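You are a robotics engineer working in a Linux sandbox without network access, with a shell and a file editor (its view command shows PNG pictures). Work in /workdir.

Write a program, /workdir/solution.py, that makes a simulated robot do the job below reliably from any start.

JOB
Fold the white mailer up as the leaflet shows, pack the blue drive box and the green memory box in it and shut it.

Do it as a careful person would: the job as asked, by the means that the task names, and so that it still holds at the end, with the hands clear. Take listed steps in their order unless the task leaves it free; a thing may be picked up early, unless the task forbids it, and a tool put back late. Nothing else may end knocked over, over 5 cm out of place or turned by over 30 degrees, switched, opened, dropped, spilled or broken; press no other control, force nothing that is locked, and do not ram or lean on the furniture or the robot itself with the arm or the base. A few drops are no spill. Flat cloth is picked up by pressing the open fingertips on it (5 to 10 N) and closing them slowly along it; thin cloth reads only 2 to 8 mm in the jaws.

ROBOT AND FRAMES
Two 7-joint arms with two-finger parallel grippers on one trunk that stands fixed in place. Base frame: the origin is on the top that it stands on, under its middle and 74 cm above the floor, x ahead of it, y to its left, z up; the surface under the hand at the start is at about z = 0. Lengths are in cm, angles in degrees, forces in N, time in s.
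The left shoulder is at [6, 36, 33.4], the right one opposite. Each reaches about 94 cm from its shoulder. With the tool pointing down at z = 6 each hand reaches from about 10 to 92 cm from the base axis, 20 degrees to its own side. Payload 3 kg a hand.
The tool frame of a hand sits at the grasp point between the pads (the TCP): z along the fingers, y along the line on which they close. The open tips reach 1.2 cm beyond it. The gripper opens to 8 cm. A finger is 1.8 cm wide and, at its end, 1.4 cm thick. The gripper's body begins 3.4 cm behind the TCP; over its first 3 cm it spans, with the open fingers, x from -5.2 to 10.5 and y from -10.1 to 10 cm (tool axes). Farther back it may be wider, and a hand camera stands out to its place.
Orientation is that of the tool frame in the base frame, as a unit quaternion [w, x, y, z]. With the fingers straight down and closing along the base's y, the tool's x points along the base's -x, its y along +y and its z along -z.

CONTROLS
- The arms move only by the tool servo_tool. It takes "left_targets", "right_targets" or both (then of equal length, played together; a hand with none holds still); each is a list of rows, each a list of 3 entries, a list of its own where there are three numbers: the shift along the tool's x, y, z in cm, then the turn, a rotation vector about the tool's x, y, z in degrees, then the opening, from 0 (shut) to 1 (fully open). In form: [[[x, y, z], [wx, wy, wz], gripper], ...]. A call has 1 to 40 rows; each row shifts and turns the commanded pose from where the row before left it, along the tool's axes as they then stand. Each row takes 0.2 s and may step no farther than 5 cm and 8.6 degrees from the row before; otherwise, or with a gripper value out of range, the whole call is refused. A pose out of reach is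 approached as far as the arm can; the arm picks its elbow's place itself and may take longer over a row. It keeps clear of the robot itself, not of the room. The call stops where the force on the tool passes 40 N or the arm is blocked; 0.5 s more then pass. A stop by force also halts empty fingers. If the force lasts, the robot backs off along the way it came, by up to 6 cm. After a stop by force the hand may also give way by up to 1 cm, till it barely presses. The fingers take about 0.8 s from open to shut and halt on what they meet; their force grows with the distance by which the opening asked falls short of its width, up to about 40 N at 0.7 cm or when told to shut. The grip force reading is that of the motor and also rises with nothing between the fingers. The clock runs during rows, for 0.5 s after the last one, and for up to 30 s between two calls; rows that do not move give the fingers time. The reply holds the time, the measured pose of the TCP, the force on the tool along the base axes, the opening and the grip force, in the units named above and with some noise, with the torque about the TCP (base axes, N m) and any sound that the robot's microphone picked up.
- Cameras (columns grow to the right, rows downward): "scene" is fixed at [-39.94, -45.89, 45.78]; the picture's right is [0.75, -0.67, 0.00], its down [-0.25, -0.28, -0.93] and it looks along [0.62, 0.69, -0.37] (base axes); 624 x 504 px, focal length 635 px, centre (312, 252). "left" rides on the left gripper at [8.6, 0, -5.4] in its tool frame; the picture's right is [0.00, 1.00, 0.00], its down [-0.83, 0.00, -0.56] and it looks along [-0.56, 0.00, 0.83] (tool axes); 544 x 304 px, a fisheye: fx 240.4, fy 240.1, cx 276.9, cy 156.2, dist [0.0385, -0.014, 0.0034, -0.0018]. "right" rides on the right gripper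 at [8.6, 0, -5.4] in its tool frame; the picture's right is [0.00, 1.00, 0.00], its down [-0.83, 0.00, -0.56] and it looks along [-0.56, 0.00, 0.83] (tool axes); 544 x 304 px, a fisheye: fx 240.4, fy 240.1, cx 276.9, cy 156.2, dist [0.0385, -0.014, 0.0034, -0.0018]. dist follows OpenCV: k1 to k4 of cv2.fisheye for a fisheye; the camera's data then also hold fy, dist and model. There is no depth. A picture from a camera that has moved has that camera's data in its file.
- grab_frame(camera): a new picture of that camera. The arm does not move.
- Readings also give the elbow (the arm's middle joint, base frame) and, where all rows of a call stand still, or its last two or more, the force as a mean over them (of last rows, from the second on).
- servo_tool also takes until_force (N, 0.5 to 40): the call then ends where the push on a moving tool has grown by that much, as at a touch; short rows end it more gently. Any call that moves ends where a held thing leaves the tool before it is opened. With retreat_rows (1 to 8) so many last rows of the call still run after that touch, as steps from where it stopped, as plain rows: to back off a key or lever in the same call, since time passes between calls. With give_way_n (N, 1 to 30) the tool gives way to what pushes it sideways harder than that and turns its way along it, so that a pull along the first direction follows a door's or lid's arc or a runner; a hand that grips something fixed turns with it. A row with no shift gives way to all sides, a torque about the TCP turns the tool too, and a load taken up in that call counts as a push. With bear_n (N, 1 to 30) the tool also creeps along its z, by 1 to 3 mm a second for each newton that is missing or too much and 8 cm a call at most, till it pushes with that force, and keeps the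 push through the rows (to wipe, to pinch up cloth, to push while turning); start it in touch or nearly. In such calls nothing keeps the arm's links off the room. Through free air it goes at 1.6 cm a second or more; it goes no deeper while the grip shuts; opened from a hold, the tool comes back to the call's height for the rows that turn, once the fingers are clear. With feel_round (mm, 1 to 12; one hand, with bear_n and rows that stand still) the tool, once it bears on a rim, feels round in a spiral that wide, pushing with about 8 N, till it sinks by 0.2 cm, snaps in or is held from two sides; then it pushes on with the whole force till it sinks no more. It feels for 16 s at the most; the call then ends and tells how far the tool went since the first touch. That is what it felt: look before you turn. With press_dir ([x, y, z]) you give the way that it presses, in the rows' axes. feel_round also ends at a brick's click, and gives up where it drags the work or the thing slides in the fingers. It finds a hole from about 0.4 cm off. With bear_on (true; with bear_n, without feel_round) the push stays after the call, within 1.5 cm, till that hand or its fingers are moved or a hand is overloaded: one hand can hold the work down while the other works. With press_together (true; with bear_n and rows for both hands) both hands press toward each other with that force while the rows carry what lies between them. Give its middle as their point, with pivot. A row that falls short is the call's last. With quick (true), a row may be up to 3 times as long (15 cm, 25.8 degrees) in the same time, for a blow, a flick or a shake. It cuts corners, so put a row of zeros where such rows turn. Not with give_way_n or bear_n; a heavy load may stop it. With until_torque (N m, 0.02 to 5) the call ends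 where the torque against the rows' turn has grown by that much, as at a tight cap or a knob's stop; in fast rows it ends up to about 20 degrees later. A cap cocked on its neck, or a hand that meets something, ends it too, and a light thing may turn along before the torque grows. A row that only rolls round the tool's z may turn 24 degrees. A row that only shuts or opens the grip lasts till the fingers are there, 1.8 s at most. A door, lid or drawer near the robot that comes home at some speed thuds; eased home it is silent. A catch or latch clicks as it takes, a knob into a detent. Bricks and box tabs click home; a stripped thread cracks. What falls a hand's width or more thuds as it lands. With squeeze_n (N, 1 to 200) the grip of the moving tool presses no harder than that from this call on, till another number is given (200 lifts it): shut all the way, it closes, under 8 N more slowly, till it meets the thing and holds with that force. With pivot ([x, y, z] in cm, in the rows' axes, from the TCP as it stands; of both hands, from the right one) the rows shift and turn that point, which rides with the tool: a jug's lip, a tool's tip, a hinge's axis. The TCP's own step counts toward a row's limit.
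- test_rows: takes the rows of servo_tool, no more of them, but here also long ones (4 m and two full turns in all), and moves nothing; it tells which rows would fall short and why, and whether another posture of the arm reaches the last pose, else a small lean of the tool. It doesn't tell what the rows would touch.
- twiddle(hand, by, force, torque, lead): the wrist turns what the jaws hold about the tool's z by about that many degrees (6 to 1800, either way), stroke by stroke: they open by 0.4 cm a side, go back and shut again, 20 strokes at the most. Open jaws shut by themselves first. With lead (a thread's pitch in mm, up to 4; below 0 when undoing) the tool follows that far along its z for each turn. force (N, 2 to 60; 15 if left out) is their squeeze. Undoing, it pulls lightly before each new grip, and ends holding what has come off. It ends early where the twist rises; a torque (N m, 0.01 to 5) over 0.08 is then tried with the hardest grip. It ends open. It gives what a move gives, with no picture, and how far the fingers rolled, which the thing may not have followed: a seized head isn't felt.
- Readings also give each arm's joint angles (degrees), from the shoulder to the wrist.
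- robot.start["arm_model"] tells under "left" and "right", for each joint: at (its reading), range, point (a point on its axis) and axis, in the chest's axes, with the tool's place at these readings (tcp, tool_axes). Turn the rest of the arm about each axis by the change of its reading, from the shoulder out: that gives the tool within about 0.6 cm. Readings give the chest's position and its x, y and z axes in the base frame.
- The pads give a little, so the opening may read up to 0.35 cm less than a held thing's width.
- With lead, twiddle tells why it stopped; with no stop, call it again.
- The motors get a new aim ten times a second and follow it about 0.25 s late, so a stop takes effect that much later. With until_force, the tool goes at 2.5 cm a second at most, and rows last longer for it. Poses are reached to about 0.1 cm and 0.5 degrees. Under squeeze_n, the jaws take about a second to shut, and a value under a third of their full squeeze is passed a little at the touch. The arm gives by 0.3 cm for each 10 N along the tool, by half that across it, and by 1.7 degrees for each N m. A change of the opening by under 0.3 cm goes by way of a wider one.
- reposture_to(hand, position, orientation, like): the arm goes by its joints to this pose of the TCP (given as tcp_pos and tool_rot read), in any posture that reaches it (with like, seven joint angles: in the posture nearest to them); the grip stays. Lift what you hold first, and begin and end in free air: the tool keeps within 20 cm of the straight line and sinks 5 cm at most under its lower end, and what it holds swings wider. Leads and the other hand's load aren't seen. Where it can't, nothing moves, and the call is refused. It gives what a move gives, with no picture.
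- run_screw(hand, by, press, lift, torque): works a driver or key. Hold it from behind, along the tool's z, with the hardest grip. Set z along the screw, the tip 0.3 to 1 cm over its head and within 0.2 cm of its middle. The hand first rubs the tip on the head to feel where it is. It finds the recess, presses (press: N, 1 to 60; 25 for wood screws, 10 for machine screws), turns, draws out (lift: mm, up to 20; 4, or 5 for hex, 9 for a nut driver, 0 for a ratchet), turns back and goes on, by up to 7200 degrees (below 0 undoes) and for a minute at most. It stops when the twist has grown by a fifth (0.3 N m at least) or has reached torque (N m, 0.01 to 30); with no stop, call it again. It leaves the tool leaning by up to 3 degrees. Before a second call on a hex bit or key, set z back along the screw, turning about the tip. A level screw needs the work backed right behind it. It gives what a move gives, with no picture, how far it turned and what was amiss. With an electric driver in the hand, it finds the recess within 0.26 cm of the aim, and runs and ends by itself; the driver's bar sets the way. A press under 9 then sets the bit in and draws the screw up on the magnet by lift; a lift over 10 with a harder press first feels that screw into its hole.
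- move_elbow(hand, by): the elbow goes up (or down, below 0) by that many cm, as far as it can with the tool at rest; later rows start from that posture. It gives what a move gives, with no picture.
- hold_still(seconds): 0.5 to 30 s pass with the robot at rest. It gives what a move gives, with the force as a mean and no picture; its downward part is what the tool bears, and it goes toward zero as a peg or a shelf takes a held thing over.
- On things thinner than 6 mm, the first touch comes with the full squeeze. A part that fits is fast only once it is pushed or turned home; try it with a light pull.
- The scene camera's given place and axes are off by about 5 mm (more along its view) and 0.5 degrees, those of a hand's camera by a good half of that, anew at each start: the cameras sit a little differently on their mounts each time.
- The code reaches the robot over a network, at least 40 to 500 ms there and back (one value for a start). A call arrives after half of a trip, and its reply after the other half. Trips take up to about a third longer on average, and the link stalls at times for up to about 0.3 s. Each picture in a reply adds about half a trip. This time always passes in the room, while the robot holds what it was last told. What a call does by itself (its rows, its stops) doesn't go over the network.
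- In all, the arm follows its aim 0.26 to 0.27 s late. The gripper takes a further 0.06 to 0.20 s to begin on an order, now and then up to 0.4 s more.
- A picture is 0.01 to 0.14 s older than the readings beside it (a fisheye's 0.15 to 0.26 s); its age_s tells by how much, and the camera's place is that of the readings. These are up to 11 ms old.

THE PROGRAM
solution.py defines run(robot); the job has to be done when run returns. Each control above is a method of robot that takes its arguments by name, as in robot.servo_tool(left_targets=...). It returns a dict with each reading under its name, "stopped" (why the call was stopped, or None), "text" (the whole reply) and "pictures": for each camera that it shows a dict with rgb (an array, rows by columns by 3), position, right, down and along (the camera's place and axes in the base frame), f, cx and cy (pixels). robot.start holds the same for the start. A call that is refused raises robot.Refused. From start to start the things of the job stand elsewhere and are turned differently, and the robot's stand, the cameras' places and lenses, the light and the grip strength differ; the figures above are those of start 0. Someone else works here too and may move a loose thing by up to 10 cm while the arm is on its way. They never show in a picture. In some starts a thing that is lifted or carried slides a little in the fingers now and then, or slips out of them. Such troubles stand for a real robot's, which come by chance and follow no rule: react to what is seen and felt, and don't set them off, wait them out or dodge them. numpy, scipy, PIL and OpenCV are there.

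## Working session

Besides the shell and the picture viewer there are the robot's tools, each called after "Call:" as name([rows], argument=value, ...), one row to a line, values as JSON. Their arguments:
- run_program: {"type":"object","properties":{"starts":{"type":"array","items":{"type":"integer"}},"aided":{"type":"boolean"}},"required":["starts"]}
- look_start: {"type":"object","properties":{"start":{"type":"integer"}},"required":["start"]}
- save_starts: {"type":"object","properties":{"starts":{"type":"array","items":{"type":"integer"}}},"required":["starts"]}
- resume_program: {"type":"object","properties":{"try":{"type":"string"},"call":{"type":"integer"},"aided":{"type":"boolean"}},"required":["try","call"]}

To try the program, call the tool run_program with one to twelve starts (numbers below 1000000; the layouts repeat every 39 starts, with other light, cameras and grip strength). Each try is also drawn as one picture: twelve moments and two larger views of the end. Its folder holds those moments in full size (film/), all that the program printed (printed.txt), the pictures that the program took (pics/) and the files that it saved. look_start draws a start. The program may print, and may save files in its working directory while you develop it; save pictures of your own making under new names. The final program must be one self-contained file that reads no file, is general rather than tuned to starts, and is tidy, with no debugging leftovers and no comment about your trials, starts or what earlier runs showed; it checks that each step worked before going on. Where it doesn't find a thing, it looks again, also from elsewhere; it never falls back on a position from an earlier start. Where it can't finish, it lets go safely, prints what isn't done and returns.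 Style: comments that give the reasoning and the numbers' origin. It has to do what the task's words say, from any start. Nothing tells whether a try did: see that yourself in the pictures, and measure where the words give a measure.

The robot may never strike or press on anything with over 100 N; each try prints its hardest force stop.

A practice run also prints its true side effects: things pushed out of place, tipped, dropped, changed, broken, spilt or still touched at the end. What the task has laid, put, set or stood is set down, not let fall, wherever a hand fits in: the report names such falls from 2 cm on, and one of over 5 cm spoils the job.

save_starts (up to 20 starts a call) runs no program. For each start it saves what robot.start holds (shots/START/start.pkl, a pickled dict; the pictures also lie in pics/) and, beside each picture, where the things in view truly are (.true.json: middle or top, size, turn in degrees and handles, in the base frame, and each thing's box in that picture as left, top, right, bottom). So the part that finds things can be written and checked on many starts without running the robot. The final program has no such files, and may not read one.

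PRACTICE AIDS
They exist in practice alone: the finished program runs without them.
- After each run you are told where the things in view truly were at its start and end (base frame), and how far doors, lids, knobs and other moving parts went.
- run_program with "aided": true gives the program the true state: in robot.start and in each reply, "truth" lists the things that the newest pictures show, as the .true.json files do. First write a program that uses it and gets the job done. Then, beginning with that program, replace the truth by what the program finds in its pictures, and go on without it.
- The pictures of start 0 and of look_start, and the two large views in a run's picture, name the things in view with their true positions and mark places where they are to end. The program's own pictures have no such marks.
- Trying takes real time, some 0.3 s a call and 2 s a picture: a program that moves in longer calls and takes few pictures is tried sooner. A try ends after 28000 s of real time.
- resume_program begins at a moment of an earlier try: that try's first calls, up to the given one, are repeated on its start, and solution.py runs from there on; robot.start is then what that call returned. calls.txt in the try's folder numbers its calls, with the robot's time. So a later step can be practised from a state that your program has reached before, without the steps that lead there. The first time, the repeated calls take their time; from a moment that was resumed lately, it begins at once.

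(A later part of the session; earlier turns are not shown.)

```bash
cd /workdir && cat src/i_move.py
```

```text
# ---------------------------------------------------------------- moving the work

MIDDLE, MEAN_RADIUS = vec(0, 5.5, 0), 13  # of the blank's area, which decide how it slides


def spot_of(frame):
    return vec(frame[0, 3], frame[1, 3], atan2(frame[1, 0], frame[0, 0]))


def way_to(frame, spot):
    """From a frame on the table to a spot (x, y, yaw), turning the short way."""
    way = spot - spot_of(frame)
    return vec(way[0], way[1], wrap(way[2]))


def frames_along(frame, spots):
    frames = [frame]
    for spot in spots:
        start, way = spot_of(frames[-1]), way_to(frames[-1], spot)
        count = int(max(norm(way[:2]) / 4, abs(way[2]) / 12)) + 1
        frames += [on_table(*start + way * k / count) for k in range(1, count + 1)]
    return frames


def slide(point, move):
    """How the flat blank moves when this point of it is taken along by a fingertip."""
    motion = np.eye(4)
    for _ in range(10):
        lever = motion[:3, :3] @ (point - MIDDLE)
        angle = np.degrees(np.cross(lever, move / 10)[2] / (MEAN_RADIUS ** 2 + lever @ lever))
        motion = shift(*move / 10) @ motion @ shift(*point) @ rz(angle) @ shift(*-point)
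    return motion


def flights(hand, start, end):
    """Ways for a load from one pose to another, on arcs round the shoulder.  (reposture_to often
    refuses a loaded hand, and would swing the load high and wide.)"""
    def polar(pose, point=(0, 0, 0)):
        x, y, z = apply(pose, point) - foot
        return np.hypot(x, y), atan2(y, x), z

    foot, wrist = SHOULDER * MIRROR[hand] * (1, 1, 0), (0, 0, -HAND_LENGTH)
    rotation = step_between(start, end)[1]
    long_way = -np.copysign(360, start[2, :3] @ rotation)
    for rise, bulge, spin in product((2, 8, 18), (0, -5, 5, -10), (0, long_way)):
        ways = []
        for t, (radius, bearing, z) in zip(np.linspace(0, 1, 11), np.linspace(polar(start), polar(end), 11)):
            pose = rz(spin * t) @ start @ turn(rotation * t)
            radius += bulge * sin(180 * t)
            pose[:3, 3] = foot + (radius * cos(bearing), radius * sin(bearing), z + rise * sin(180 * t))
            # Close to the shoulder the hand leans, so that its wrist stays 31 cm out.
            lean = np.clip(3 * (31 - polar(pose, wrist)[0]), 0, 45 * abs(sin(180 * t)))
            pose[:3, :3] = (rz(bearing) @ ry(lean) @ rz(-bearing) @ pose)[:3, :3]
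            ways.append(Way(pose, 0, 2))
        yield ways


class Transfer(NamedTuple):
    """A plan for taking a box, carrying it and putting it down."""
    rating: float
    taking: Plan
    flight: list
    putting: Plan


class Mover(Bench):
    """Brings the mailer and the boxes to other places."""

    def table_round(self, frame, points):
        """How much bare table there is round these points."""
        return distance_from(~self.free)[footprint(apply(frame, points), 0)].min() - 0.7

    def is_on_table(self, frame, points):
        return self.table_round(frame, points) > 0.5

    def room_for(self, mailer):
        """Free space round the mailer.  Flat card slides under the robot's feet."""
        points = mailer.points()
        raised = np.insert(points[points[:, 2] > 0.8], 3, 0, 1)
        return min(self.fixed.query(points, distance_upper_bound=5)[0].min(),
                   gap(raised, FIXED_BALLS) if len(raised) else 5)

    def slides(self, spot):
        """Ways to bring the flat blank nearer to the spot: its motion, and strokes that make it."""
        frame = self.mailer.frame
        for x, y in [(0, y) for y in (-8, -3, 1, 3.5, 5.5, 8, 11, 15, 20, 24)] + [
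                (x, y) for x in (-6, 6) for y in (3, 5.5, 8)] + [(-15, 2), (15, 2)]:
            point = vec(x, y, CARD)
            move = apply(inverse(frame) @ on_table(*spot), point) - point
            if self.is_on_table(frame, [point, point + 1.2 * move]):
                yield slide(point, move), [drag(point, rz(yaw) @ attitude(1, 0, lean, 15), move)
                                           for lean in (14, -14, 32, -32) for yaw in range(0, 360, 90)]
        angle = np.clip(way_to(frame, spot)[2], -30, 30)
        s = np.copysign(1, angle)
        for point, push in (((18, -4.9 * s), (0, s)), ((-18, 4.9 * s), (0, -s)),
                            ((7.15 * s, 23.8), (-s, 0)), ((12.55 * s, 17.5), (-s, 0))):
            # Pushed on a far edge, it turns about a point on the other side of its middle.
            point, push = vec(*point, 0), vec(*push, 0)
            lever = np.cross(push, np.cross(point - MIDDLE, push))
            pivot = shift(*MIDDLE - lever * MEAN_RADIUS ** 2 / (lever @ lever))
            motions = [pivot @ rz(a) @ inverse(pivot) for a in np.linspace(0, angle, 5)]
            path = [point - 2.2 * push] + [apply(motion, point - 1.1 * push) for motion in motions]
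            heading = atan2(push[1], push[0]) + angle / 2
            if abs(angle) > 4 and self.is_on_table(frame, path):
                yield motions[-1], [shove(path, rz(heading) @ attitude(1, swivel, 6, 3))
                                    for swivel in (0, 180)]

    def slide_plans(self, spot):
        def rest_of_way(option):
            way = way_to(frame @ option[0], spot)
            return norm(way[:2]) + 3 * abs(way[2])  # a shift is more easily made than a turn

        frame = self.mailer.frame
        least_room = min(self.room_for(self.mailer), self.room_for(self.mailer.at(on_table(*spot))), 1) - 0.3
        for motion, strokes in sorted(self.slides(spot), key=rest_of_way):
            if (rest_of_way([motion]) < rest_of_way([np.eye(4)]) - 0.4
                    and self.room_for(self.mailer.at(frame @ motion)) > least_room):
                plan = best_of(self.plan(frame, hand, stroke) for stroke in strokes for hand in HANDS)
                yield plan.rating, plan, frames_along(frame, [spot_of(frame @ motion)])

    def carry_plans(self, spot):
        frame, angles = self.mailer.frame, self.mailer.angles
        frames, detour = frames_along(frame, [spot]), vec(0, 0, 0)
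        for k in range(1, len(frames) - 1):  # bend the way round whatever stands near it
            detour = max((detour + (x, y, 0) for x, y in product(range(-2, 3), repeat=2)),
                         key=lambda d: min(self.room_for(self.mailer.at(shift(*d) @ frames[k])), 2.5)
                         - norm(d) / 20)
            frames[k] = shift(*detour) @ frames[k]
        if angles["inner", 1] > 75:
            grips = [take_front(-2.5 * np.copysign(1, side * lean), attitude(side, 0, lean), angles["front"])
                     for lean in (0, 15, -15) for side in (1, -1)]
            grips += [take_side(side, 8) for side in (1, -1)
                      if angles["inner", side] > 75 and angles["wing", side] < 45]
        else:
            grips = [take_ear(side, end, angles[wall], pitch, swivel)
                     for pitch, swivel, (wall, end), side in product(
                         (20, 0, -20), (-90, 90), (("front", -1), ("back", 1)), (1, -1))
                     if angles[wall + " ear", side] > 70 and angles["top", side] < 20
                     and (pitch >= 0 or wall == "front" or angles["back"] < 10)]
        for share in (1, 0.7, 0.4):
            part = frames[:max(round(share * len(frames)), 2)]
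            plan = best_of(self.plan(frame, hand, carry(grip, inverse(frame) @ part[1:]))
                           for grip in grips for hand in HANDS)
            yield plan.rating, plan, part

    def plan_move(self, spot):
        """One stroke that brings the mailer nearer to the spot, and the frames it goes through."""
        has_handle = any(self.mailer.angles["back ear", side] > 70 for side in (1, -1))
        best = best_of((self.carry_plans if has_handle else self.slide_plans)(spot), enough=1)
        if best[0] < -0.5:
            raise Mishap("no hand has room to move the mailer")
        return best[1:]

    # ------------------------------------------------------------ the two boxes

    def search_box(self, colour):
        x, y, _ = self.boxes[colour].frame[:3, 3]
        if not (self.spot_box(colour, [self.view_over(x, y, 13)], 16)
                or any(self.spot_box(colour, self.survey(), 100) for _ in range(3))):
            raise Unfinished("finding the %s box" % colour)

    def is_on_edge(self, colour):
        return self.boxes[colour].panels is ON_EDGE[colour]

    def bystanders(self, colour, mailer):
        """What a hand that handles this box has to keep clear of; flat card is no hindrance."""
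        bodies = [mailer] + [box for name, box in self.boxes.items() if name != colour]
        points = np.concatenate([POST_BALLS[:1, :3]] + [body.points() for body in bodies])
        return Room(self.fixed, points[points[:, 2] > 0.7], np.zeros(0))

    def plan_beside(self, room, frame, hand, stroke):
        """A plan for a stroke on which the hand touches nothing of this room."""
        free = room.round_hand(poses_of(frame, stroke), max(way.opening for way in stroke)) + 1
        plan = self.plan(frame, hand, stroke) if free > 1 else Plan(-np.inf)
        return plan._replace(rating=min(plan.rating, free))

    def pick_plans(self, frame, room, tilts, least=1):
        """A box close under a shoulder is out of that arm's reach unless the hand is tilted."""
        hands = sorted(HANDS, key=lambda hand: -SIDE[hand] * frame[1, 3])
        for hand, tilt, half_turn in product(hands, tilts, (0, 180)):
            along = 2.5 * sin(tilt) * cos(half_turn)
            plan = self.plan_beside(room, frame, hand, pick(along, rz(half_turn) @ ry(180 + tilt)))
            if plan.rating > least:
                yield plan

    def transfer_plans(self, colour, taking, putting, mailer):
        """Ways to join two plans.  A box may slip, so it had better stay over the bare table."""
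        def strays(flight):
            return sum(not self.is_on_table(way.pose, [(0, 0, 0)]) for way in flight)

        hand, room = taking.hand, self.bystanders(colour, mailer)
        before, after = poses_of(taking.frame, taking.stroke), poses_of(putting.frame, putting.stroke)
        load = apply(inverse(taking.stroke[3].pose), list(product((-4, -1.3, 1.3, 4), (-1.2, 1.2), [0.8])))
        for flight in sorted(flights(hand, before[-1], after[0]), key=strays):
            poses = [flight[1].pose]
            for way in flight[2:-1]:
                poses += line(poses[-1], way.pose, 3, 20)
            free = room.round_hand(poses, BOX_SIZE[colour][1], np.insert(load, 3, 1.3, 1)) + 0.8
            if free > 1:
                tracks, ratings = self.tracks(hand, before + poses + after, [mailer])
                for track, rating in zip(tracks[:1], ratings):
                    rating = min(rating, free, 0.8 + 2 / (1 + strays(flight)))
                    yield Transfer(rating, taking._replace(starts={hand: track[0]}), flight, putting)

    def holds(self, hand, colour):
        return abs(self.rig.width(hand) + 0.2 - BOX_SIZE[colour][1]) < 0.6

    def transfer(self, colour, plan):
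        _, taking, flight, putting = plan
        hand, planned = taking.hand, taking.frame
        self.rig.play(hand, [self.rig.aim[hand]._replace(opening=8)])
        self.take_places(taking)
        if not self.spot_box(colour, [self.snap(hand)], 6):
            raise Mishap("the box is no longer where it was")
        x, y, yaw = spot_of(inverse(planned) @ self.boxes[colour].frame)
        if np.hypot(x, y) > 2 or abs(wrap(yaw, 180)) > 10 or self.is_on_edge(colour):
            raise Mishap("the box has been moved")
        origin = planned @ on_table(x, y, wrap(yaw, 180))
        self.rig.perform(hand, origin, taking.stroke)
        try:
            for leg in (flight[1:4], flight[4:7], flight[7:], []):
                if not self.holds(hand, colour):
                    raise Mishap("the box is not in the jaws")
                self.rig.play(hand, leg)
                self.boxes[colour] = self.boxes[colour].at(shift(*self.rig.pose(hand)[:2, 3], 0))
            self.rig.perform(hand, putting.frame, putting.stroke)
            self.boxes[colour] = self.boxes[colour].at(putting.frame)
        except Mishap:
            if self.holds(hand, colour):  # it is put back rather than let fall
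                flown = np.argmin([norm((way.pose - self.rig.pose(hand))[:2, 3]) for way in flight])
                self.rig.play(hand, flight[flown::-1])
                self.rig.perform(hand, origin, put(taking.stroke[3].pose, BOX_SIZE[colour][1], 3.5))
                self.boxes[colour] = self.boxes[colour].at(origin)
            raise

    def taken_cells(self, colour):
        taken = ~self.free | footprint(POST_BALLS[:1], 6) | footprint(FIXED_BALLS[len(POST_BALLS):], 10)
        for name, box in self.boxes.items():
            taken |= footprint(box.points(), 5) & (name != colour)
        return taken

    def draw_out(self, colour):
        """Drag a box into the open from where no hand can grip it.  One on its edge falls flat."""
        seemed_on_edge = self.is_on_edge(colour)
        self.search_box(colour)
        if seemed_on_edge and not self.is_on_edge(colour):  # a slanting view can deceive
            return
        box = self.boxes[colour]
        top = apply(box.frame, (0, 0, 2 * box.panels["box"].half))
        taken = self.taken_cells(colour) | footprint(self.mailer.points(), 0)

        def hindrance(move):
            """It should end 32 cm from the shoulders, and a hand's breadth from other things."""
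            swept = np.concatenate([box.points() + move * t for t in (0.4, 0.7, 1)])
            reach = min(norm((top + move - SHOULDER * MIRROR[hand])[:2]) for hand in HANDS)
            return (np.sum(taken & footprint(swept, 0)) + max(32 - reach, 0) + norm(move) / 10
                    + max(13 - self.fixed.query(top + move)[0], 0)
                    + 10 * self.is_on_edge(colour) * abs(unit(move) @ box.frame[:3, 0]))

        def plan_drag(move):
            strokes = (drag(top, rz(yaw) @ attitude(1, 0, lean, 4), move)
                       for lean in (30, -30, 48, -48, 12) for yaw in range(0, 360, 30))
            plan = best_of(self.plan_beside(room, np.eye(4), hand, stroke)
                           for stroke in strokes for hand in HANDS)
            return plan.rating, plan, move

        room = self.bystanders(colour, self.mailer)
        moves = [length * vec(cos(a), sin(a), 0) for length in (6, 10, 14) for a in range(-105, 106, 15)]
        _, plan, move = best_of(map(plan_drag, sorted(moves, key=hindrance)[:12]), 1)[:3]
        self.carry_out(plan or Plan(-np.inf))
        self.boxes[colour] = box.at(shift(*move) @ box.frame)
        self.search_box(colour)

    def waiting_places(self, colour, hand, zone):
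        """Frames on free table within this hand's reach and outside the zone, the best first."""
        box, taken = self.boxes[colour], self.taken_cells(colour)
        reach = norm((GRID - SHOULDER * MIRROR[hand])[..., :2])
        # A plain posture reaches no nearer than 30 cm, and the way to the mailer should be short.
        score = np.minimum(distance_from(zone), 6) + np.minimum(distance_from(taken), 7) / 3
        score -= norm(GRID - (33, 20 * SIDE[hand], 0)) / 20 + np.clip((31.5 - reach) / 2, 0, 3)
        score[(distance_from(taken) < 4) | (reach < 22) | (reach > 75) | (GRID[..., 0] < 5)] = 0
        while score.max() > 0.5:
            x, y, _ = best = GRID.reshape(-1, 3)[score.argmax()]
            score[norm(GRID - best) < 5] = 0
            for frame in (on_table(x, y, yaw) for yaw in range(0, 360, 45)):
                if not np.any(footprint(box.at(frame).points(), 1) & (zone | taken)):
                    yield frame

    def set_aside(self, colour, zone):
        """Put a box where it is out of the way and easily taken, or at least drag it nearer."""
        def plans(taking):
            stroke = put(taking.stroke[3].pose, BOX_SIZE[colour][1], 3.5)
            for frame in islice(self.waiting_places(colour, taking.hand, zone), 24):
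                putting = self.plan_beside(room, frame, taking.hand, stroke)
                if putting.rating > 1.5 and any(self.pick_plans(frame, room, (0,), 2)):
                    yield from islice(self.transfer_plans(colour, taking, putting, self.mailer), 6)

        room = self.bystanders(colour, self.mailer)
        takings = self.pick_plans(self.boxes[colour].frame, room, (0, 15, -15, 30, -30, 42, -42))
        plan = best_of((plan for taking in takings for plan in plans(taking)), 1.3)
        if plan.rating < 0.5 or self.is_on_edge(colour):
            return self.draw_out(colour)
        self.transfer(colour, plan)
        if not self.spot_box(colour, [self.snap(plan.taking.hand)], 6):
            raise Mishap("the box is not where it was put")
```

```bash
cd /workdir && cat src/h_bench.py
```

```text
# ---------------------------------------------------------------- working at the table

def camera_over(x, y, z, yaw):
    """The tool's pose with its camera here, looking straight down."""
    return shift(x, y, z) @ rz(yaw + 90) @ rx(180) @ inverse(CAMERA_MOUNT)


def poses_of(frame, stroke):
    return [frame @ way.pose for way in stroke]


class Plan(NamedTuple):
    rating: float  # the least room that the arms have on their way
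    frame: np.ndarray = None
    hand: str = None
    stroke: list = None
    hold: list = None
    starts: dict = None  # for each hand, one or more postures to begin in


def best_of(plans, enough=2):
    """The first plan that has room enough, or else the best."""
    best = Plan(-np.inf)
    for plan in plans:
        best = max(best, plan, key=lambda p: p[0])
        if best[0] > enough:
            break
    return best


class Bench:
    """What is known of the table and the things on it, and moves that keep clear of them."""

    def __init__(self, rig):
        self.rig, self.cameras = rig, {hand: Camera() for hand in HANDS}
        self.mailer, self.boxes = None, {}
        self.table = self.free = None            # cells of GRID
        self.fixed = cKDTree(GRID.reshape(-1, 3) + (0, 0, 20))  # till it has looked, it stays high
        self.shunned = {hand: [] for hand in HANDS}  # postures to which no way was found
        self.in_stroke = None                    # the hand whose stroke has not come to its end
        self.rest, self.surveys = {}, 0
        for hand in HANDS:
            choices = postures(hand, camera_over(27, 44 * SIDE[hand], 46, 0))
            self.rest[hand] = choices[np.abs(choices[:, [2, 4]]).sum(1).argmin()]

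    # ------------------------------------------------------------ planning

    def room(self, other_arm, bodies=None):
        bodies = bodies or [body for body in (self.mailer, *self.boxes.values()) if body]
        points = np.concatenate([np.zeros((1, 3))] + [body.points() for body in bodies])
        return Room(self.fixed, points, other_arm)

    def tracks(self, hand, poses, bodies=None):
        """Rated ways along the poses while the other arm rests."""
        resting = whole_arm(OTHER[hand], self.rest[OTHER[hand]], 8)
        return rated_tracks(hand, self.room(resting, bodies), poses, self.shunned[hand])

    def plan(self, frame, hand, stroke, hold=None, bodies=None):
        """The best postures for a stroke, during which the other hand may keep up a hold."""
        works, ratings = self.tracks(hand, poses_of(frame, stroke), bodies)
        best = Plan(-np.inf, frame, hand, stroke, hold)
        if len(works) and not hold:
            good = ratings >= min(ratings[0] - 0.3, 1.6)
            return best._replace(rating=ratings[0], starts={hand: works[good, 0]})
        if len(works):
            holder = OTHER[hand]
            holds, hold_ratings = self.tracks(holder, poses_of(frame, hold), bodies)
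            for track, rating in zip(works, ratings):
                if rating <= best.rating or not len(holds):
                    break
                swept = whole_arm(hand, track[::2]).reshape(-1, 4)
                apart = np.minimum(gap(whole_arm(holder, holds[:, -1]), swept),
                                   gap(whole_arm(holder, holds[:, 0]), whole_arm(hand, track[0])))
                both = np.minimum(np.minimum(apart, rating), hold_ratings)
                if both.max() > best.rating:
                    starts = {hand: track[0], holder: holds[both.argmax(), 0]}
                    best = best._replace(rating=both.max(), starts=starts)
        return best

    # ------------------------------------------------------------ moving

    def is_resting(self, hand):
        return np.abs(self.rig.joints(hand) - self.rest[hand]).max() < 10

    def route(self, hand, joints):
        """A way to the nearest of these postures, or else to the first."""
        room, now = self.room(self.rig.balls(OTHER[hand])), self.rig.joints(hand)
        joints = np.atleast_2d(joints)
        routes = [Route(hand, room, now, joints[k], self.rig.width(hand))
                  for k in dict.fromkeys((norm(joints - now).argmin(), 0))
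                  if gap(whole_arm(hand, joints[k]), room.other_arm)[0] > -0.5]
        ways = (route.search(*effort) for effort in ((2.5, 100), (1.5, 250), (0.6, 400)) for route in routes)
        return next(filter(None, ways), None)

    def try_travel(self, hand, joints):
        """The robot refuses a leg now and then; another route is then drawn."""
        for _ in range(4):
            corners = self.route(hand, joints)
            if not corners or all(self.rig.reposture(hand, corner) for corner in corners):
                return bool(corners)
        return False

    def travel(self, hand, joints):
        other = OTHER[hand]
        if not (self.try_travel(hand, joints)
                or self.try_travel(other, self.rest[other]) and self.try_travel(hand, joints)):
            self.shunned[hand].append(np.atleast_2d(joints)[0])
            raise Mishap("the %s arm found no free way" % hand)

    def retire(self, hand):
        if not self.is_resting(hand):
            self.travel(hand, self.rest[hand])

    def take_places(self, plan):
        if plan.rating < -0.5:
            raise Mishap("the arms have no room for the stroke")
        if not plan.hold:
            self.retire(OTHER[plan.hand])
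        for hand in sorted(plan.starts, key=self.is_resting):
            self.travel(hand, plan.starts[hand])

    def carry_out(self, plan):
        def end_hold():
            """Gently: a grip opens before it rises, and a press rises with the jaws as they are."""
            if plan.hold[-1].opening == 0:
                rig.play(holder, [rig.aim[holder]._replace(opening=plan.hold[0].opening)] * 3)
            rig.nudge(holder, (0, 0, 0.8), 0.3)
            rig.play(holder, [Way(plan.frame @ plan.hold[0].pose, rig.aim[holder].opening)])

        rig, holder = self.rig, OTHER[plan.hand]
        self.take_places(plan)
        self.in_stroke = plan.hand
        if plan.hold:
            rig.perform(holder, plan.frame, plan.hold)
        rig.perform(plan.hand, plan.frame, plan.stroke, end_hold)
        self.in_stroke = None
        if plan.hold:
            end_hold()
            self.retire(holder)

    def back_off(self):
        """Let go of whatever is held and rise clear of it, the holding hand last."""
        for hand in sorted(HANDS, key=lambda hand: hand != self.in_stroke):
            if self.rig.pose(hand)[2, 3] < 22:
                opening = min(self.rig.width(hand) + 1.5, 8)
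                self.rig.play(hand, [Way(self.rig.pose(hand), opening)] * 2)
                self.rig.nudge(hand, (0, 0, 2), 0.5)
                self.rig.nudge(hand, -5 * self.rig.pose(hand)[:3, 2])

    # ------------------------------------------------------------ looking

    def snap(self, hand):
        balls = np.concatenate([self.rig.balls(hand), self.rig.balls(OTHER[hand]), FIXED_BALLS])
        view = View(self.rig.picture(hand), self.cameras[hand], balls * (1, 1, 1, 1.15))
        if self.free is not None:  # an outline tells nothing unless the table is behind it
            view.clear &= sample(np.float32(self.free), (view.ground - GRID[0, 0])[..., 1::-1]) > 0.9
            view.classify()
        return view

    def view(self, hand, poses):
        """Take a picture from whichever of these poses is the easiest to get to."""
        choices = []
        for pose in poses:
            tracks, ratings = self.tracks(hand, [pose])
            way = np.abs(tracks[:, 0] - self.rig.joints(hand)).max(1)
            choices += zip(ratings - way / 200, tracks[:, 0])
        self.retire(OTHER[hand])
        self.travel(hand, max(choices, key=lambda choice: choice[0])[1])
        return self.snap(hand)

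    def view_over(self, x, y, aside=0):
        """Look down on a point from 37 cm.  Glossy print glares when seen from straight above, so
        the camera may stand aside, with the point in the half of the picture free of fingers."""
        hand = min(HANDS, key=lambda h: 36 * self.is_resting(h) - SIDE[h] * y)
        return self.view(hand, [camera_over(max(x + aside * cos(yaw), 17), y + aside * sin(yaw), 37, yaw)
                                for yaw in range(-90, 91, 45)])

    def survey(self):
        """Look over the whole table with both hands, each time from other places."""
        views = []
        dx, dy, dz = ((0, 0, 0), (6, 8, 4), (10, -6, 8))[self.surveys % 3]
        self.surveys += 1
        for hand in HANDS:
            self.retire(hand)
        for hand in HANDS:
            self.retire(OTHER[hand])
            views.append(self.snap(hand))
            for x, y, yaw in ((16, 16, 0), (20, 0, -90)):
                pose = camera_over(x + dx, (y + dy) * SIDE[hand], 36 + dz, yaw * SIDE[hand])
                views.append(self.view(hand, [pose]))
        return views

    def get_acquainted(self):
        views = self.survey()
        for camera in self.cameras.values():
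            learn_table(camera, views)
        for view in views:
            view.classify()
        mailer, seen = calibrate(find_blank(views), views, self.cameras.values())
        self.table, bare = find_table(views)
        within_reach = self.table & (np.abs(GRID[..., 0] - 20) < 27)
        boxes = {colour: find_box(colour, views, mailer, [], within_reach) for colour in BOXES}
        if seen < 0.7 or None in boxes.values():
            raise Mishap("the mailer and the two boxes were not all seen")
        self.mailer, self.boxes = mailer, boxes
        known = footprint(np.concatenate([body.points() for body in (mailer, *boxes.values())]), 2)
        others = self.table & plan_view(views, lambda view: view.thing)[1] & ~bare & ~known
        others &= ~footprint(FIXED_BALLS, 11)
        others = cv2.morphologyEx(others.astype(np.uint8), cv2.MORPH_OPEN, disc(2)) > 0
        self.free = self.table & ~others
        self.fixed = cKDTree(obstacle_points(others))

    def spot_box(self, colour, views, radius, glimpse=False):
        """Look for a box near where it was.  A glimpse counts only if it shows the whole box,
        lying flat."""
        old = self.boxes[colour]
        others = [box for box in self.boxes.values() if box is not old]
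        near = norm(GRID - old.frame[:3, 3]) < radius
        box = find_box(colour, views, self.mailer, others, self.free & near)
        if not box and views[0].shows(old.frame[:3, 3], 4):  # glare hides its print, but not its outline
            box, seen = refine(lambda values: old.moved(*values), (1, 1, 6), views)
            box = box if seen > 0.8 else None
        if not box or glimpse and not (box.panels is BOXES[colour] and views[0].shows(box.frame[:3, 3], 7)):
            return False
        self.boxes[colour] = box
        return True

    def look(self, states=({},), unsure=(), skipped_box=None):
        """See where the mailer is, and which of these folded states it is in."""
        x, y, _ = apply(self.mailer.frame, (0, 1, 0))
        views, guesses = [], [self.mailer.folded(angles) for angles in states]
        if any(guess.angles["lid"] > 25 for guess in guesses):  # only from the side does a lid show ajar
            side, hand = (1, "left") if y < 0 else (-1, "right")
            slant = self.mailer.frame @ shift(0, 0, RIM) @ ry(55 * side)
            views.append(self.view(hand, [slant @ camera_over(0, 0, 28, yaw) for yaw in (0, 90, 180, 270)]))
        for dx, dy in ((0, 0), (6, 10), (6, -10)):
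            views.append(self.view_over(x + dx, y + dy))
            if dy > 0:  # the first look has failed, so somebody may have moved it
                steps = list(product(range(-12, 13, 4), range(-12, 13, 4), range(-40, 41, 20)))
                guesses = [max((guess.moved(*step) for step in steps),
                               key=lambda body: agreement(views, body)) for guess in guesses]
            mailer, seen = fit_mailer(guesses, views, unsure if dy >= 0 else list(BLANK)[1:])
            if seen > 0.7:
                self.mailer = mailer
                for colour in sorted(self.boxes.keys() - {skipped_box}):
                    self.spot_box(colour, views, 13, glimpse=True)
                return views
        raise Mishap("the mailer does not look as it should")
```

```bash
cd /workdir && cat src/j_job.py src/k_run.py
```

```text
# ---------------------------------------------------------------- the job

class Task(NamedTuple):
    """One way of making a fold."""
    side: int  # of the mailer, from which the working hand comes; 0 for either
    stroke: list
    hold: list = None


def spots(xs, ys, yaws):
    return [vec(*spot) for spot in product(xs, ys, yaws)]


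# Both arms have to reach the mailer, and raised card has to clear the post, the arms' feet and
# the leaflet.  That leaves these spots (x, y, yaw), among which each step picks with the model.
LID_AWAY = spots((8, 6), (0,), (-90,))
LID_ASIDE = spots((13, 11), (-7, -4), (-135,))
LID_NEAR = (spots((32, 30, 27), (-3, -10), (110, 100)) + spots((25,), (-10,), (110,))
            + spots((22, 21, 19), (-8, -6), (120, 130)))
FLAT_NEAR = LID_NEAR + spots((25, 22), (0, -4), (90, 105))
WALLS_UP = spots((21, 24, 27), (5, 8), (108, 95))
AHEAD = spots((21, 26), (0,), (65, 90, 115))
FOR_WING = {side: spots((21, 24), (-15 * side,), (90 - 30 * side, 90 - 15 * side))
            + spots((28,), (-10 * side,), (90 - 30 * side,)) for side in (1, -1)}
FOR_LID = [vec(x, y * side, 90 + yaw * side) for side in (1, -1) for x, y, yaw in (
    (24, -10, 15), (24, -5, 15), (20, -10, 30), (20, -5, 30), (20, 0, 20), (24, 0, 0))]


class Job(Mover):
    """The steps."""

    def __init__(self, rig):
        super().__init__(rig)
        self.zone = np.zeros(GRID.shape[:2], bool)  # the cells that the mailer needs

    def attempt(self, what, step, is_done, look, tries=5):
        """Repeat a step till it is done.  After a mishap the hands let go and look again."""
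        upset = False
        for tries_left in range(tries, -1, -1):
            try:
                if upset:
                    self.back_off()
                    look()
                upset = False
                if is_done():
                    return
                if tries_left:
                    step()
            except Mishap as mishap:
                print("%s: %s" % (what, mishap))
                upset = True
        raise Unfinished(what)

    def clear_zone(self, zone):
        for colour in sorted(self.boxes, key=lambda colour: self.boxes[colour].frame[0, 3]):
            self.attempt("setting the %s box aside" % colour,
                         lambda: self.set_aside(colour, zone | self.zone),
                         lambda: not np.any(zone & footprint(self.boxes[colour].points(), 0)),
                         lambda: self.search_box(colour), tries=8)

    def carry_out_clear(self, plan, frames):
        """Carry out a plan that takes the mailer through these frames, with no box in its way."""
        points = [self.mailer.at(frame).points() for frame in frames]
        for way in (plan.stroke or []) + (plan.hold or []):
            balls = hand_balls((plan.frame @ way.pose)[None], way.opening)[0]
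            points.append(balls[balls[:, 2] - balls[:, 3] < 2, :3])
        self.clear_zone(footprint(np.concatenate(points), 2))
        self.carry_out(plan)

    def plan_fold(self, frame, tasks, folds):
        """The best plan for the tasks with the mailer in this frame; `folds` are the angles that
        its creases go through."""
        states = [self.mailer.at(frame).folded(angles) for angles in ({}, *folds)]
        round_mailer = min(map(self.room_for, states)) + 0.5
        plans = []
        for task, hand in product(tasks, HANDS):
            pressed = [way.pose[:3, 3] for way in task.stroke + (task.hold or []) if way.force]
            room = min(round_mailer, self.table_round(frame, [(0, 0, 0)] + pressed))
            if room > 0.2 and SIDE[hand] * task.side * frame[1, 0] >= 0:
                plan = self.plan(frame, hand, task.stroke, task.hold, states)
                plans.append(plan._replace(rating=min(plan.rating, room)))
        return best_of(plans)

    def make_room(self, rate, choice_of_spots):
        """Bring the mailer to where the arms have room; rate(frame) tells how much they have."""
        def distance(spot):
            return norm(way_to(self.mailer.frame, spot) / (1, 1, 4))

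        def move():
            plan, frames = self.plan_move(spot)
            self.carry_out_clear(plan, frames)
            self.mailer = self.mailer.at(frames[-1])
            self.look()

        def is_there():
            return distance(spot) < 0.6 or rate(self.mailer.frame) > min(rating - 0.6, 1.5)

        # With its lid down, there is nothing to carry it by.
        if self.mailer.angles["lid"] < 25 and rate(self.mailer.frame) < 1.5:
            rating, spot = best_of((rate(on_table(*spot)), spot)
                                   for spot in sorted(choice_of_spots, key=distance))[:2]
            if rating < 0:
                raise Mishap("there is no room for it anywhere")
            self.attempt("moving the mailer", move, is_there, self.look, tries=10)

    def fold(self, what, tasks, folds, choice_of_spots, is_done, failures=()):
        """Repeat a fold till is_done(angles) holds for the angles that are seen.  tasks(angles)
        gives ways to make it, the last of `folds` is what should stay of it, and `failures` are
        states so unlike that one that they have to be looked for on their own."""
        def plan_at(frame):
            return self.plan_fold(frame, tasks(self.mailer.angles), folds)

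        def step():
            self.make_room(lambda frame: plan_at(frame).rating, choice_of_spots)
            self.carry_out_clear(plan_at(self.mailer.frame), [self.mailer.frame])
            self.mailer = self.mailer.folded(folds[-1])
            look()

        def look():
            unsure = folds[-1] if len(folds[-1]) < 3 else ()  # more creases would hide each other
            self.look([folds[-1], *failures] if failures else [{}], unsure)

        self.attempt(what, step, lambda: is_done(self.mailer.angles), look)

    def ear(self, wall, side, pitches, choice_of_spots):
        name, end = (wall + " ear", side), 1 if wall == "back" else -1

        def tasks(angles):
            point = vec(-6 * side, 7.7 * end, CARD)
            return [Task(side, fold_ear(side, end, angles[name], pitch),
                         bear_down(point, attitude(-side, 0, 6, pitch))) for pitch in pitches]

        self.fold("folding a %s ear" % wall, tasks, [{name: 82}], choice_of_spots,
                  lambda angles: angles[name] > 70)

    def wall(self, name, side, pitches, choice_of_spots):
        def tasks(angles):
            return [Task(0, fold_wall(side, 1 if name == "back" else -1, angles[name], *pitches))]

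        self.fold("folding the %s wall" % name, tasks, [{name: a} for a in (6, 20, 93, 45)],
                  choice_of_spots, lambda angles: angles[name] > 36)

    def side(self, side):
        outer, top, inner = strip = [(name, side) for name in ("outer", "top", "inner")]
        walls = {"back": 83.8, "front": 83.8}  # they spring out till their ears jam in the side
        choice_of_spots = LID_NEAR if side == 1 else WALLS_UP
        clicks = self.rig.clicks

        def lifts(angles):
            hold = bear_down(vec(-16.5, 0, CARD), attitude(-1, 0, 8, 8))
            return [Task(side, lift_side(side), hold if side == 1 else hold_front(1, angles["front"]))]

        def rolls(angles):
            hold = hold_walls(-1, angles["back"], angles["front"])
            return [Task(side, roll_side(side, angles[outer], angles[top]),
                         hold if side == 1 else hold_front(1, angles["front"]))]

        self.fold("lifting a side", lifts, [{outer: 64}, {outer: 27}], choice_of_spots,
                  lambda angles: angles[outer] > 11)
        lifted = self.mailer.angles
        sprung_back = lifted | dict(zip(strip, (52, 48, 52)))
        self.fold("rolling a side over", rolls, [walls, dict.fromkeys(strip, 90) | walls], choice_of_spots,
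                  lambda angles: angles[outer] > 75 and self.rig.clicks >= clicks + 2, [lifted, sprung_back])

    def fold_up(self):
        lid_away = self.mailer.frame[0, 1] > 0
        way = [LID_AWAY[0], LID_ASIDE[0]] if lid_away else [LID_NEAR[0]]
        frames = frames_along(self.mailer.frame, way + [(22, -8, 120), (26, -10, 105), WALLS_UP[0]])
        self.zone = footprint(np.concatenate([self.mailer.at(frame).points() for frame in frames]), 2)
        # A box near a shoulder takes a tilted hand, for which there is room while the card is flat.
        self.clear_zone(self.zone | footprint(FIXED_BALLS[len(POST_BALLS):], 20))
        for side in (1, -1):
            self.ear("back", side, *(((-18, -10), LID_AWAY) if lid_away else ((14,), FLAT_NEAR)))
        # The hand that bends the back wall sweeps over the right front ear, so that ear waits.
        if lid_away:  # only with its lid raised is the blank short enough to be turned round
            self.wall("back", -1, (-45, 12), LID_ASIDE)
            self.ear("front", -1, (-3, -12), LID_NEAR)
        else:  # while the lid can slide under the post, the front ear is sure to be over the table
            self.ear("front", -1, (-3, -12), FLAT_NEAR)
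            self.wall("back", 1, (-25, 35), LID_NEAR)
        self.ear("front", 1, (-3, -12), LID_NEAR)
        self.wall("front", 1, (45, -12), LID_NEAR)
        for side in (1, -1):
            self.side(side)

    def pack(self, colour):
        def plans(frame):
            mailer = self.mailer.at(frame)
            for taking in self.pick_plans(self.boxes[colour].frame, self.bystanders(colour, mailer), (0,)):
                for stroke in pack(colour):
                    putting = self.plan(frame, taking.hand, stroke, None, [mailer])
                    if putting.rating > 1 and self.room_for(mailer) > 1:
                        yield from islice(self.transfer_plans(colour, taking, putting, mailer), 14)

        def rate(frame):
            return best_of(plans(frame), 1.5).rating

        def step():
            if self.is_on_edge(colour):
                return self.draw_out(colour)
            mailer, plan = self.mailer, best_of(plans(self.mailer.frame), 1.5)
            if plan.rating > 0.8:
                self.transfer(colour, plan)
                return look(was_laid=True)
            if any(rate(on_table(*spot)) > 1.5 for spot in AHEAD):
                self.make_room(rate, AHEAD)
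            if self.mailer is mailer:  # no other spot for it helps, so the box has to move
                points = mailer.points(), self.boxes[colour].points()
                self.set_aside(colour, footprint(points[0], 6) | footprint(points[1], 2))

        def look(was_laid=False):
            views = self.look(skipped_box=colour)
            seen = [point for view in views for point in print_inside(view, self.mailer, colour)]
            if colour in self.boxes and not seen:
                self.search_box(colour)
            elif self.boxes.pop(colour, None) and not was_laid:  # it has slipped and fallen in
                stroke = centre_box(colour, *np.mean(seen, 0)[:2])
                self.carry_out(best_of(self.plan(self.mailer.frame, hand, stroke) for hand in HANDS))
                self.look()

        self.attempt("packing the %s box" % colour, step, lambda: colour not in self.boxes, look, tries=10)

    def wing(self, side):
        def tasks(angles):
            hold = take_front(-3.4 * side, attitude(-side, 0, 3), angles["front"])
            return [Task(side, fold_wing(side, lean), hold) for lean in (17, 12)]

        name = "wing", side
        self.fold("folding a wing", tasks, [{name: 90}], FOR_WING[side], lambda angles: angles[name] > 80)

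    def tuck(self):
        def tasks(angles):
            lid = self.mailer.at(np.eye(4)).poses["lid"]
            return [Task(side, fold_tuck(side, lean, lid), hold_side(-side))
                    for lean in (3, 12) for side in (1, -1)]

        self.fold("folding the tuck flap", tasks, [{"tuck": 25}], FOR_LID,
                  lambda angles: angles["tuck"] > 15)

    def shut(self):
        def tasks(angles):
            tuck = self.mailer.at(np.eye(4)).poses["tuck"]
            is_open = angles["lid"] < 20 and angles["tuck"] < 50
            return [Task(side, square_tuck(side, lean, tuck) * int(is_open) + shut_lid(side, lean),
                         hold_side(-side)) for lean in (3, 12) for side in (1, -1)]

        def is_shut(angles):
            return angles["back"] + angles["lid"] > 176 and angles["tuck"] > 60 and not self.in_stroke

        failures = [self.mailer.angles] + [{"back": 89, "lid": angle, "tuck": 60} for angle in (5, 30, 55)]
        folds = [{"lid": 50}, {"lid": 96, "tuck": 84}]
        self.fold("shutting the lid", tasks, folds, FOR_LID, is_shut, failures)

    def find_things(self):
        for hand in HANDS:
            self.rig.nudge(hand, (0, 0, 10), 4)
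        self.attempt("finding the things", self.get_acquainted, lambda: self.free is not None, lambda: None)

    def pack_both(self):
        for colour in ("green", "blue"):
            self.pack(colour)

    def close_up(self):
        for side in (-1, 1):
            self.wing(side)
        self.tuck()
        self.shut()

    def stand_back(self):
        self.back_off()
        for hand in HANDS:
            self.retire(hand)


def run(robot):
    job = Job(Rig(robot))
    steps = [("find the things", job.find_things), ("fold the mailer", job.fold_up),
             ("pack the two boxes", job.pack_both), ("shut the mailer", job.close_up)]
    try:
        while steps:
            steps[0][1]()
            print("Done:", steps.pop(0)[0])
    except Exception as failure:  # whatever it is, the hands still let go and draw back
        print("Gave up on %s.  Not done: %s." % (failure, ", ".join(name for name, _ in steps)))
    try:
        job.stand_back()
    except Mishap as mishap:
        print("The hands could not draw fully back:", mishap)
```

```bash
cd /workdir && cat src/d_plan.py src/e_rig.py
```

```text
# ---------------------------------------------------------------- keeping clear
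# The robot is modelled by balls (x, y, z, radius).  Sizes come from the stated size of the
# gripper and from pictures of the links.

HAND_BALLS = np.array(
    [(0, y, z, r) for y in np.linspace(-7.8, 7.8, 7) for z, r in ((-5.6, 2.4), (-8.5, 2.9))]
    + [(0, 6.3, -12.5, 2.7), (0, -6.3, -12.5, 2.7), (0, 0, -12.7, 4.5), (0, 0, -16.7, 4.5),
       (0, 0, -20.7, 4.6), (0, 0, -24.3, 4.6), (-3.5, 0, -6, 2.2), (6, 0, -8, 1.2),
       (9.1, 0, -6.4, 2.1)])
POST_BALLS = np.array(
    [(0, 0, 1.5, 5.3), (0, 0, 6, 3.6)] + [(x, 0, 9.5, 2.3) for x in (-8, -4, 0, 2.7, 5.3)]
    + [(-0.18 * (z - 9), 0, z, 2.3) for z in range(12, 80, 4)])
PEDESTAL = np.array([(6, -36, z, 10.3 if z < 20 else 6) for z in (2, 7.5, 13, 23, 28, 33.4)])
FIXED_BALLS = np.concatenate([POST_BALLS, PEDESTAL, PEDESTAL * vec(1, -1, 1, 1)])

RANDOM = np.random.default_rng(0)


def hand_balls(poses, opening=None, load=()):
    """Balls of the hand at poses (n, 4, 4); with an opening, those of the fingers too."""
    balls = [*HAND_BALLS, *load]
    if opening is not None:
        for s in (1, -1):
            balls += [(0, s * (opening / 2 + 0.67), 0.3, 1), (0, s * (opening / 2 + 1.5), -2, 1.3)]
    balls = np.array(balls)
    centres = balls[:, :3] @ poses[:, :3, :3].transpose(0, 2, 1) + poses[:, None, :3, 3]
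    return np.concatenate([centres, 0 * centres[..., :1] + balls[:, 3:]], -1)


def arm_balls(hand, joints):
    """Tool poses, balls from shoulder to elbow, and balls from there to the wrist."""
    poses, points, axes = chain(hand, joints)
    shoulder, elbow, wrist, flange = (points[:, k] for k in (0, 3, 4, 6))
    z2, z3, z4, z5 = (axes[:, k] for k in (1, 2, 3, 4))
    bulge = axes[:, 5]  # either forearm passes its wrist on the inner side
    upper = ([(shoulder + d * z2, 5.6) for d in (-7.5, 7.5)]
             + [(shoulder + d * z3, 5.9) for d in (7, 13, 19, 25)]
             + [(elbow + d * z4, 5.5) for d in (-6, 0, 6)]
             + [(wrist - d * z5, 5.6) for d in (31, 23)])
    lower = [(wrist - d * z5 + b * bulge, r) for d, b, r in (
        (18, 5.2, 4.2), (13.5, 8, 3.2), (9, 8.8, 3.2), (5, 9.5, 3.4), (0, 8.2, 5), (0, 3.5, 5),
        (0, -0.5, 5))] + [((wrist + flange) / 2, 4.7)]
    return poses, *(np.stack([np.insert(centre, 3, radius, 1) for centre, radius in part], 1)
                    for part in (upper, lower))


def gap(balls, others):
    """Least distance from each set of balls (n, k, 4) to the balls `others` (.., m, 4)."""
    a, b = balls[..., :3], others[..., :3]
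    square = dot(a, a)[..., None] + dot(b, b)[..., None, :] - 2 * a @ np.swapaxes(b, -1, -2)
    return (np.sqrt(np.abs(square)) - balls[..., 3:] - others[..., None, :, 3]).min((-1, -2))


def whole_arm(hand, joints, opening=0):
    poses, upper, lower = arm_balls(hand, joints)
    return np.concatenate([upper, lower, hand_balls(poses, opening)], 1)


class Room:
    """What an arm has to keep clear of: fixed things, the work and the other arm."""

    def __init__(self, fixed, work, other_arm):
        self.fixed, self.work, self.other_arm = fixed, cKDTree(work), other_arm.reshape(-1, 4)

    @staticmethod
    def distance(tree, balls):
        near = tree.query(balls[..., :3], distance_upper_bound=13)[0]
        return (np.minimum(near, 13) - balls[..., 3]).min(-1)

    def clearance(self, hand, joints, opening=None):
        """Free space round postures (n, 7).  Without an opening the hand is at work: its
        distance to the table and the card is then set by the stroke, and not judged here."""
        poses, upper, lower = arm_balls(hand, joints)
        moving = np.concatenate([lower, hand_balls(poses, opening)], 1)
        whole = np.concatenate([upper, moving], 1)
        off_work = whole if opening is not None else np.concatenate([upper, lower], 1)
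        # The robot refuses to bring a forearm nearer than 2.5 cm to its shoulder, or an upper arm
        # to the post.  Beyond x = -28 and 64 there may be the wall at which the table stands.
        return np.min([3 * (gap(moving, upper[:, :4]) - 2.7),
                       gap(moving, FIXED_BALLS), gap(upper, POST_BALLS) - 2.5,
                       gap(whole, self.other_arm),
                       self.distance(self.fixed, whole) / (1 if opening is None else 2.5),
                       self.distance(self.work, off_work),
                       (off_work[..., 2] - off_work[..., 3]).min(1),
                       (46 - np.abs(whole[..., 0] - 18) - whole[..., 3]).min(1)], 0)

    def round_hand(self, poses, opening, load=()):
        """Free space round a hand that is to touch nothing at these poses, and round its load."""
        balls = hand_balls(np.array(poses), opening, load)
        over_table = (balls[..., 2] - balls[..., 3])[:, :len(HAND_BALLS)].min(1)
        return np.min([gap(balls, FIXED_BALLS), self.distance(self.fixed, balls),
                       self.distance(self.work, balls), over_table])


def joint_room(joints):
    """Distance to the joints' ends, weighed like cm of clearance."""
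    room = np.minimum(joints - JOINT_LOW, JOINT_HIGH - joints) / vec(8, 5, 8, 2, 8, 4, 6)
    return room.min(-1)


def rated_tracks(hand, room, poses, shunned):
    """Ways for the arm to go along the poses, best first, with their ratings.  Those that begin
    near a shunned posture are marked down."""
    path = [poses[0]]
    for pose in poses[1:]:
        move, rotation = step_between(path[-1], pose)
        if norm(move) > 1 or norm(rotation) > 4:
            path += line(path[-1], pose, 2.5, 10)
    starts = postures(hand, poses[0], 6)
    if len(starts):
        starts = starts[room.clearance(hand, starts) > -1]
    if not len(starts):
        return np.zeros((0, len(path), 7)), np.zeros(0)
    tracks = follow(hand, starts, path)
    # Large joint steps mark a pass close to a singular posture, where the servo may flip.
    jerk = np.abs(np.diff(tracks, axis=1, prepend=tracks[:, :1])).max((1, 2))
    ease = np.minimum(joint_room(tracks).min(1), (50 - jerk) / 8)
    keep = np.argsort(-ease)[:np.clip(np.sum(ease > 0), 1, 40)]
    tracks, ease = tracks[keep], ease[keep]
    clear = room.clearance(hand, tracks.reshape(-1, 7)).reshape(len(tracks), -1).min(1)
    # Beyond 3 cm more room is worth nothing; then the plainest posture wins.
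    oddness = np.abs(tracks[..., [2, 4]]).mean((1, 2)) / 90
    ratings = np.minimum(np.minimum(ease, clear), 3) - 0.5 * oddness
    for posture in shunned:
        ratings -= np.abs(tracks[:, 0] - posture)[:, :6].max(1) < 12
    order = np.argsort(-ratings)
    return tracks[order], ratings[order]


class Route:
    """A way through free air between two postures, made of straight moves of the joints."""

    def __init__(self, hand, room, start, goal, opening):
        self.hand, self.room, self.opening = hand, room, opening
        self.ends = np.array([start, goal])
        self.room_at_ends = room.clearance(hand, self.ends, opening)

    def are_free(self, joints, margin):
        # The ends may lie close to the work, so the margin asked grows with the way from them.
        way = np.abs(joints[:, None] - self.ends).max(-1)
        needed = np.minimum(margin, (self.room_at_ends - 0.3 + way / 25).min(1))
        return self.room.clearance(self.hand, joints, self.opening) > needed

    def is_passable(self, a, b, margin):
        joints = np.linspace(a, b, int(np.abs(b - a).max() / 3) + 3)
        tcp = chain(self.hand, joints)[0][:, :3, 3]
        # reposture_to allows a detour of 20 cm and a dip of 5 cm.
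        detour = norm(tcp - np.linspace(tcp[0], tcp[-1], len(tcp))).max()
        return (detour < 16 and tcp[:, 2].min() > min(tcp[0, 2], tcp[-1, 2]) - 3.5
                and all(self.are_free(part, margin).all() for part in (joints[2::5], joints)))

    def stations(self, count):
        """Postures to pass through: backed off from either end, and scattered between the ends."""
        stations = [self.ends[0] + RANDOM.random((count, 1)) * (self.ends[1] - self.ends[0])
                    + RANDOM.normal(0, np.linspace(5, 45, count)[:, None], (count, 7))]
        for end, pose in zip(self.ends, chain(self.hand, self.ends)[0]):
            for way in (vec(0, 0, 1), -pose[:3, 2], vec(1, 0, 1), vec(0.5, SIDE[self.hand], 0.5)):
                stations.append(follow(self.hand, [end], [shift(*way * d) @ pose for d in (4, 8, 12)])[0])
        stations = np.concatenate(stations[::-1])
        return stations[joint_room(stations) > 1]

    def search(self, margin, count):
        """The shortest way over the stations; a leg is checked only when a way needs it."""
        stations = self.stations(3 * count)
        stations = np.concatenate([self.ends, stations[self.are_free(stations, margin)][:count]])
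        tcp = chain(self.hand, stations)[0][:, :3, 3]
        lengths = 20 + norm(stations[:, None] - stations) + 4 * norm(tcp[:, None] - tcp)
        passed = set()
        for _ in range(3 * count):
            following = dijkstra(lengths, indices=1, return_predecessors=True)[1]
            legs = [(0, following[0])]
            while legs[-1][1] != 1:
                legs.append((legs[-1][1], following[legs[-1][1]]))
            for a, b in set(legs) - passed:
                if not self.is_passable(stations[a], stations[b], margin):
                    lengths[a, b] = lengths[b, a] = 1e6
                    lengths[[a, b]] += 3  # other legs from there may well be blocked too
                    break
                passed.add((a, b))
            else:
                return [stations[b] for _, b in legs]
        return None


# ---------------------------------------------------------------- driving the robot

class Mishap(Exception):
    """A move was stopped, or did not feel as it should; the step is tried again."""


class Way(NamedTuple):
    """A waypoint.  A stroke is a list of them that begins in free air."""
    pose: np.ndarray
    opening: float
    stride: float = 2.5  # cm a row on the way there, which sets the speed
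    force: float = 0     # push by which the waypoint is felt for, along the way there
    squeeze: float = 24  # a much harder grip on thin card sets off the 40 N stop
    grips: bool = False  # whether the jaws have to hold something by now
    spare: bool = False  # left out once two tabs have clicked home
    alone: bool = False  # whether the other hand ends its hold here


class Rig:
    """The robot's controls in terms of base-frame poses."""

    def __init__(self, robot):
        self.robot, self.reading = robot, robot.start
        self.aim = {hand: Way(self.pose(hand), min(self.width(hand), 8)) for hand in HANDS}
        self.clicks = self.full_squeeze = 0

    def pose(self, hand):
        pose = shift(*self.reading[hand + "_tcp_pos"])
        pose[:3, :3] = Rotation.from_quat(np.roll(self.reading[hand + "_tool_rot"], -1)).as_matrix()
        return pose

    def joints(self, hand):
        return vec(*self.reading[hand + "_joint angles"])

    def force(self, hand):
        return vec(*self.reading[hand + "_contact_force"])

    def width(self, hand):
        return max(self.reading[hand + "_grip_width"], 0)

    def balls(self, hand):
        return whole_arm(hand, self.joints(hand), self.width(hand))[0]

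    def call(self, control, **arguments):
        try:
            self.reading = getattr(self.robot, control)(**arguments)
        except self.robot.Refused as refusal:
            raise Mishap(str(refusal)) from None
        self.clicks += self.reading["text"].count("click")
        self.full_squeeze = max(self.full_squeeze, *(self.reading[h + "_grip_force"] for h in HANDS))

    def take_aim(self, *hands):
        for hand in hands:
            self.aim[hand] = self.aim[hand]._replace(pose=self.pose(hand))

    def steps(self, hand, ways):
        """The ways cut up into rows, each of which may turn by 8.6 degrees at most."""
        steps = [self.aim[hand]]
        for way in ways:
            poses = line(steps[-1].pose, way.pose, way.stride + 1e-6, min(8, 2 + 4 * way.stride))
            steps += [way._replace(pose=pose) for pose in poses]
        return steps[1:]

    def play(self, hand, ways):
        steps, jerks = self.steps(hand, ways), []
        while steps:
            part = list(takewhile(lambda way: way.squeeze == steps[0].squeeze, steps[:40]))
            rows = [[*np.array(step_between(a.pose, b.pose)).tolist(), float(b.opening) / 8]
                    for a, b in zip([self.aim[hand]] + part, part)]
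            # A limit slows the jaws, and lessens their force only if it is under 3/4 of the full one.
            squeeze = part[0].squeeze if part[0].squeeze < 0.75 * self.full_squeeze else 200
            self.call("servo_tool", squeeze_n=squeeze, **{hand + "_targets": rows})
            text, other_aim = self.reading["text"], self.aim[OTHER[hand]]
            stop = re.search(r"stopped in row (\d+)", text)
            part = part[:max(int(stop[1]), 1)] if stop else part
            self.aim[hand], steps = part[-1], steps[len(part):]
            if self.reading["stopped"]:
                self.take_aim(*HANDS)  # a stop makes both hands aim at where they are
                # Card that slips jerks the hand just to its limit, while a collision passes it,
                # and card that gives way in the jaws counts as having left them.  After those the
                # move goes on, unless it is stuck; a real loss shows in the opening.
                jerks.append(self.pose(hand)[:3, 3])
                is_stuck = np.sum(norm(jerks - jerks[-1]) < 1) > 2
                if is_stuck or not re.search("limit at 4[0-2] N|left the tool", text):
                    raise Mishap(self.reading["stopped"])
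                self.play(OTHER[hand], [other_aim._replace(stride=0.2)])
            elif "out of reach" in text:
                self.take_aim(hand)
                if norm(step_between(self.pose(hand), part[-1].pose)[0]) > 1.5:
                    raise Mishap("a pose was out of reach")
            steps = self.steps(hand, steps)

    def nudge(self, hand, move, stride=1):
        aim = self.aim[hand]
        self.play(hand, [aim._replace(pose=shift(*move) @ aim.pose, stride=stride)])

    def feel(self, hand, direction, force):
        """Go on or back till the hand pushes with this force, and tell by how much."""
        start, gone, pushes = self.aim[hand].pose, 0, []
        for _ in range(8):
            pushes.append(-self.force(hand) @ direction)
            missing = force - pushes[-1]
            if -5 < missing < 1.5 + 0.1 * force or gone > 0.8:
                break
            # The arm gives by 0.3 cm for 10 N, but it sticks and slips; so once it has pushed
            # too hard, it goes by half steps.
            step = missing / (33 if max(pushes) < force else 66)
            self.nudge(hand, direction * min(step, 0.4), 0.1)
            gone = (self.aim[hand].pose - start)[:3, 3] @ direction
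        if max(pushes) < 0.4 * force:
            raise Mishap("the %s hand met nothing where it should" % hand)
        return direction * gone

    def perform(self, hand, frame, stroke, end_hold=None):
        """Play a stroke that is given in this frame.  What is felt shifts the rest of it."""
        # The first opening gets a row of its own, which lasts till the fingers are there.
        ways = [Way(frame @ stroke[0].pose, self.aim[hand].opening, squeeze=stroke[0].squeeze)]
        felt, clicks = vec(0, 0, 0), self.clicks
        for before, way in zip(stroke[:1] + stroke, stroke):
            if way.spare and self.clicks >= clicks + 2:
                continue
            felt *= not way.spare
            ways.append(way._replace(pose=shift(*felt) @ frame @ way.pose))
            if way.force or way.grips or way.alone:
                self.play(hand, ways)
                ways = []
            if way.alone:
                end_hold()
            if way.force:
                felt += self.feel(hand, unit((frame @ (way.pose - before.pose))[:3, 3]), way.force)
            if way.grips and self.width(hand) < 0.1:
                raise Mishap("the %s hand closed on nothing" % hand)
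        self.play(hand, ways)

    def reposture(self, hand, joints):
        """Move the joints straight to this posture, unless that is refused."""
        pose = chain(hand, joints)[0][0]
        turned = np.roll(Rotation.from_matrix(pose[:3, :3]).as_quat(), 1)
        try:
            self.call("reposture_to", hand=hand, position=pose[:3, 3].tolist(),
                      orientation=turned.tolist(), like=joints.tolist())
        except Mishap:
            return False
        self.take_aim(hand)
        if self.reading["stopped"]:
            raise Mishap(self.reading["stopped"])
        return True

    def picture(self, camera):
        return self.robot.grab_frame(camera=camera)["pictures"][camera]
```

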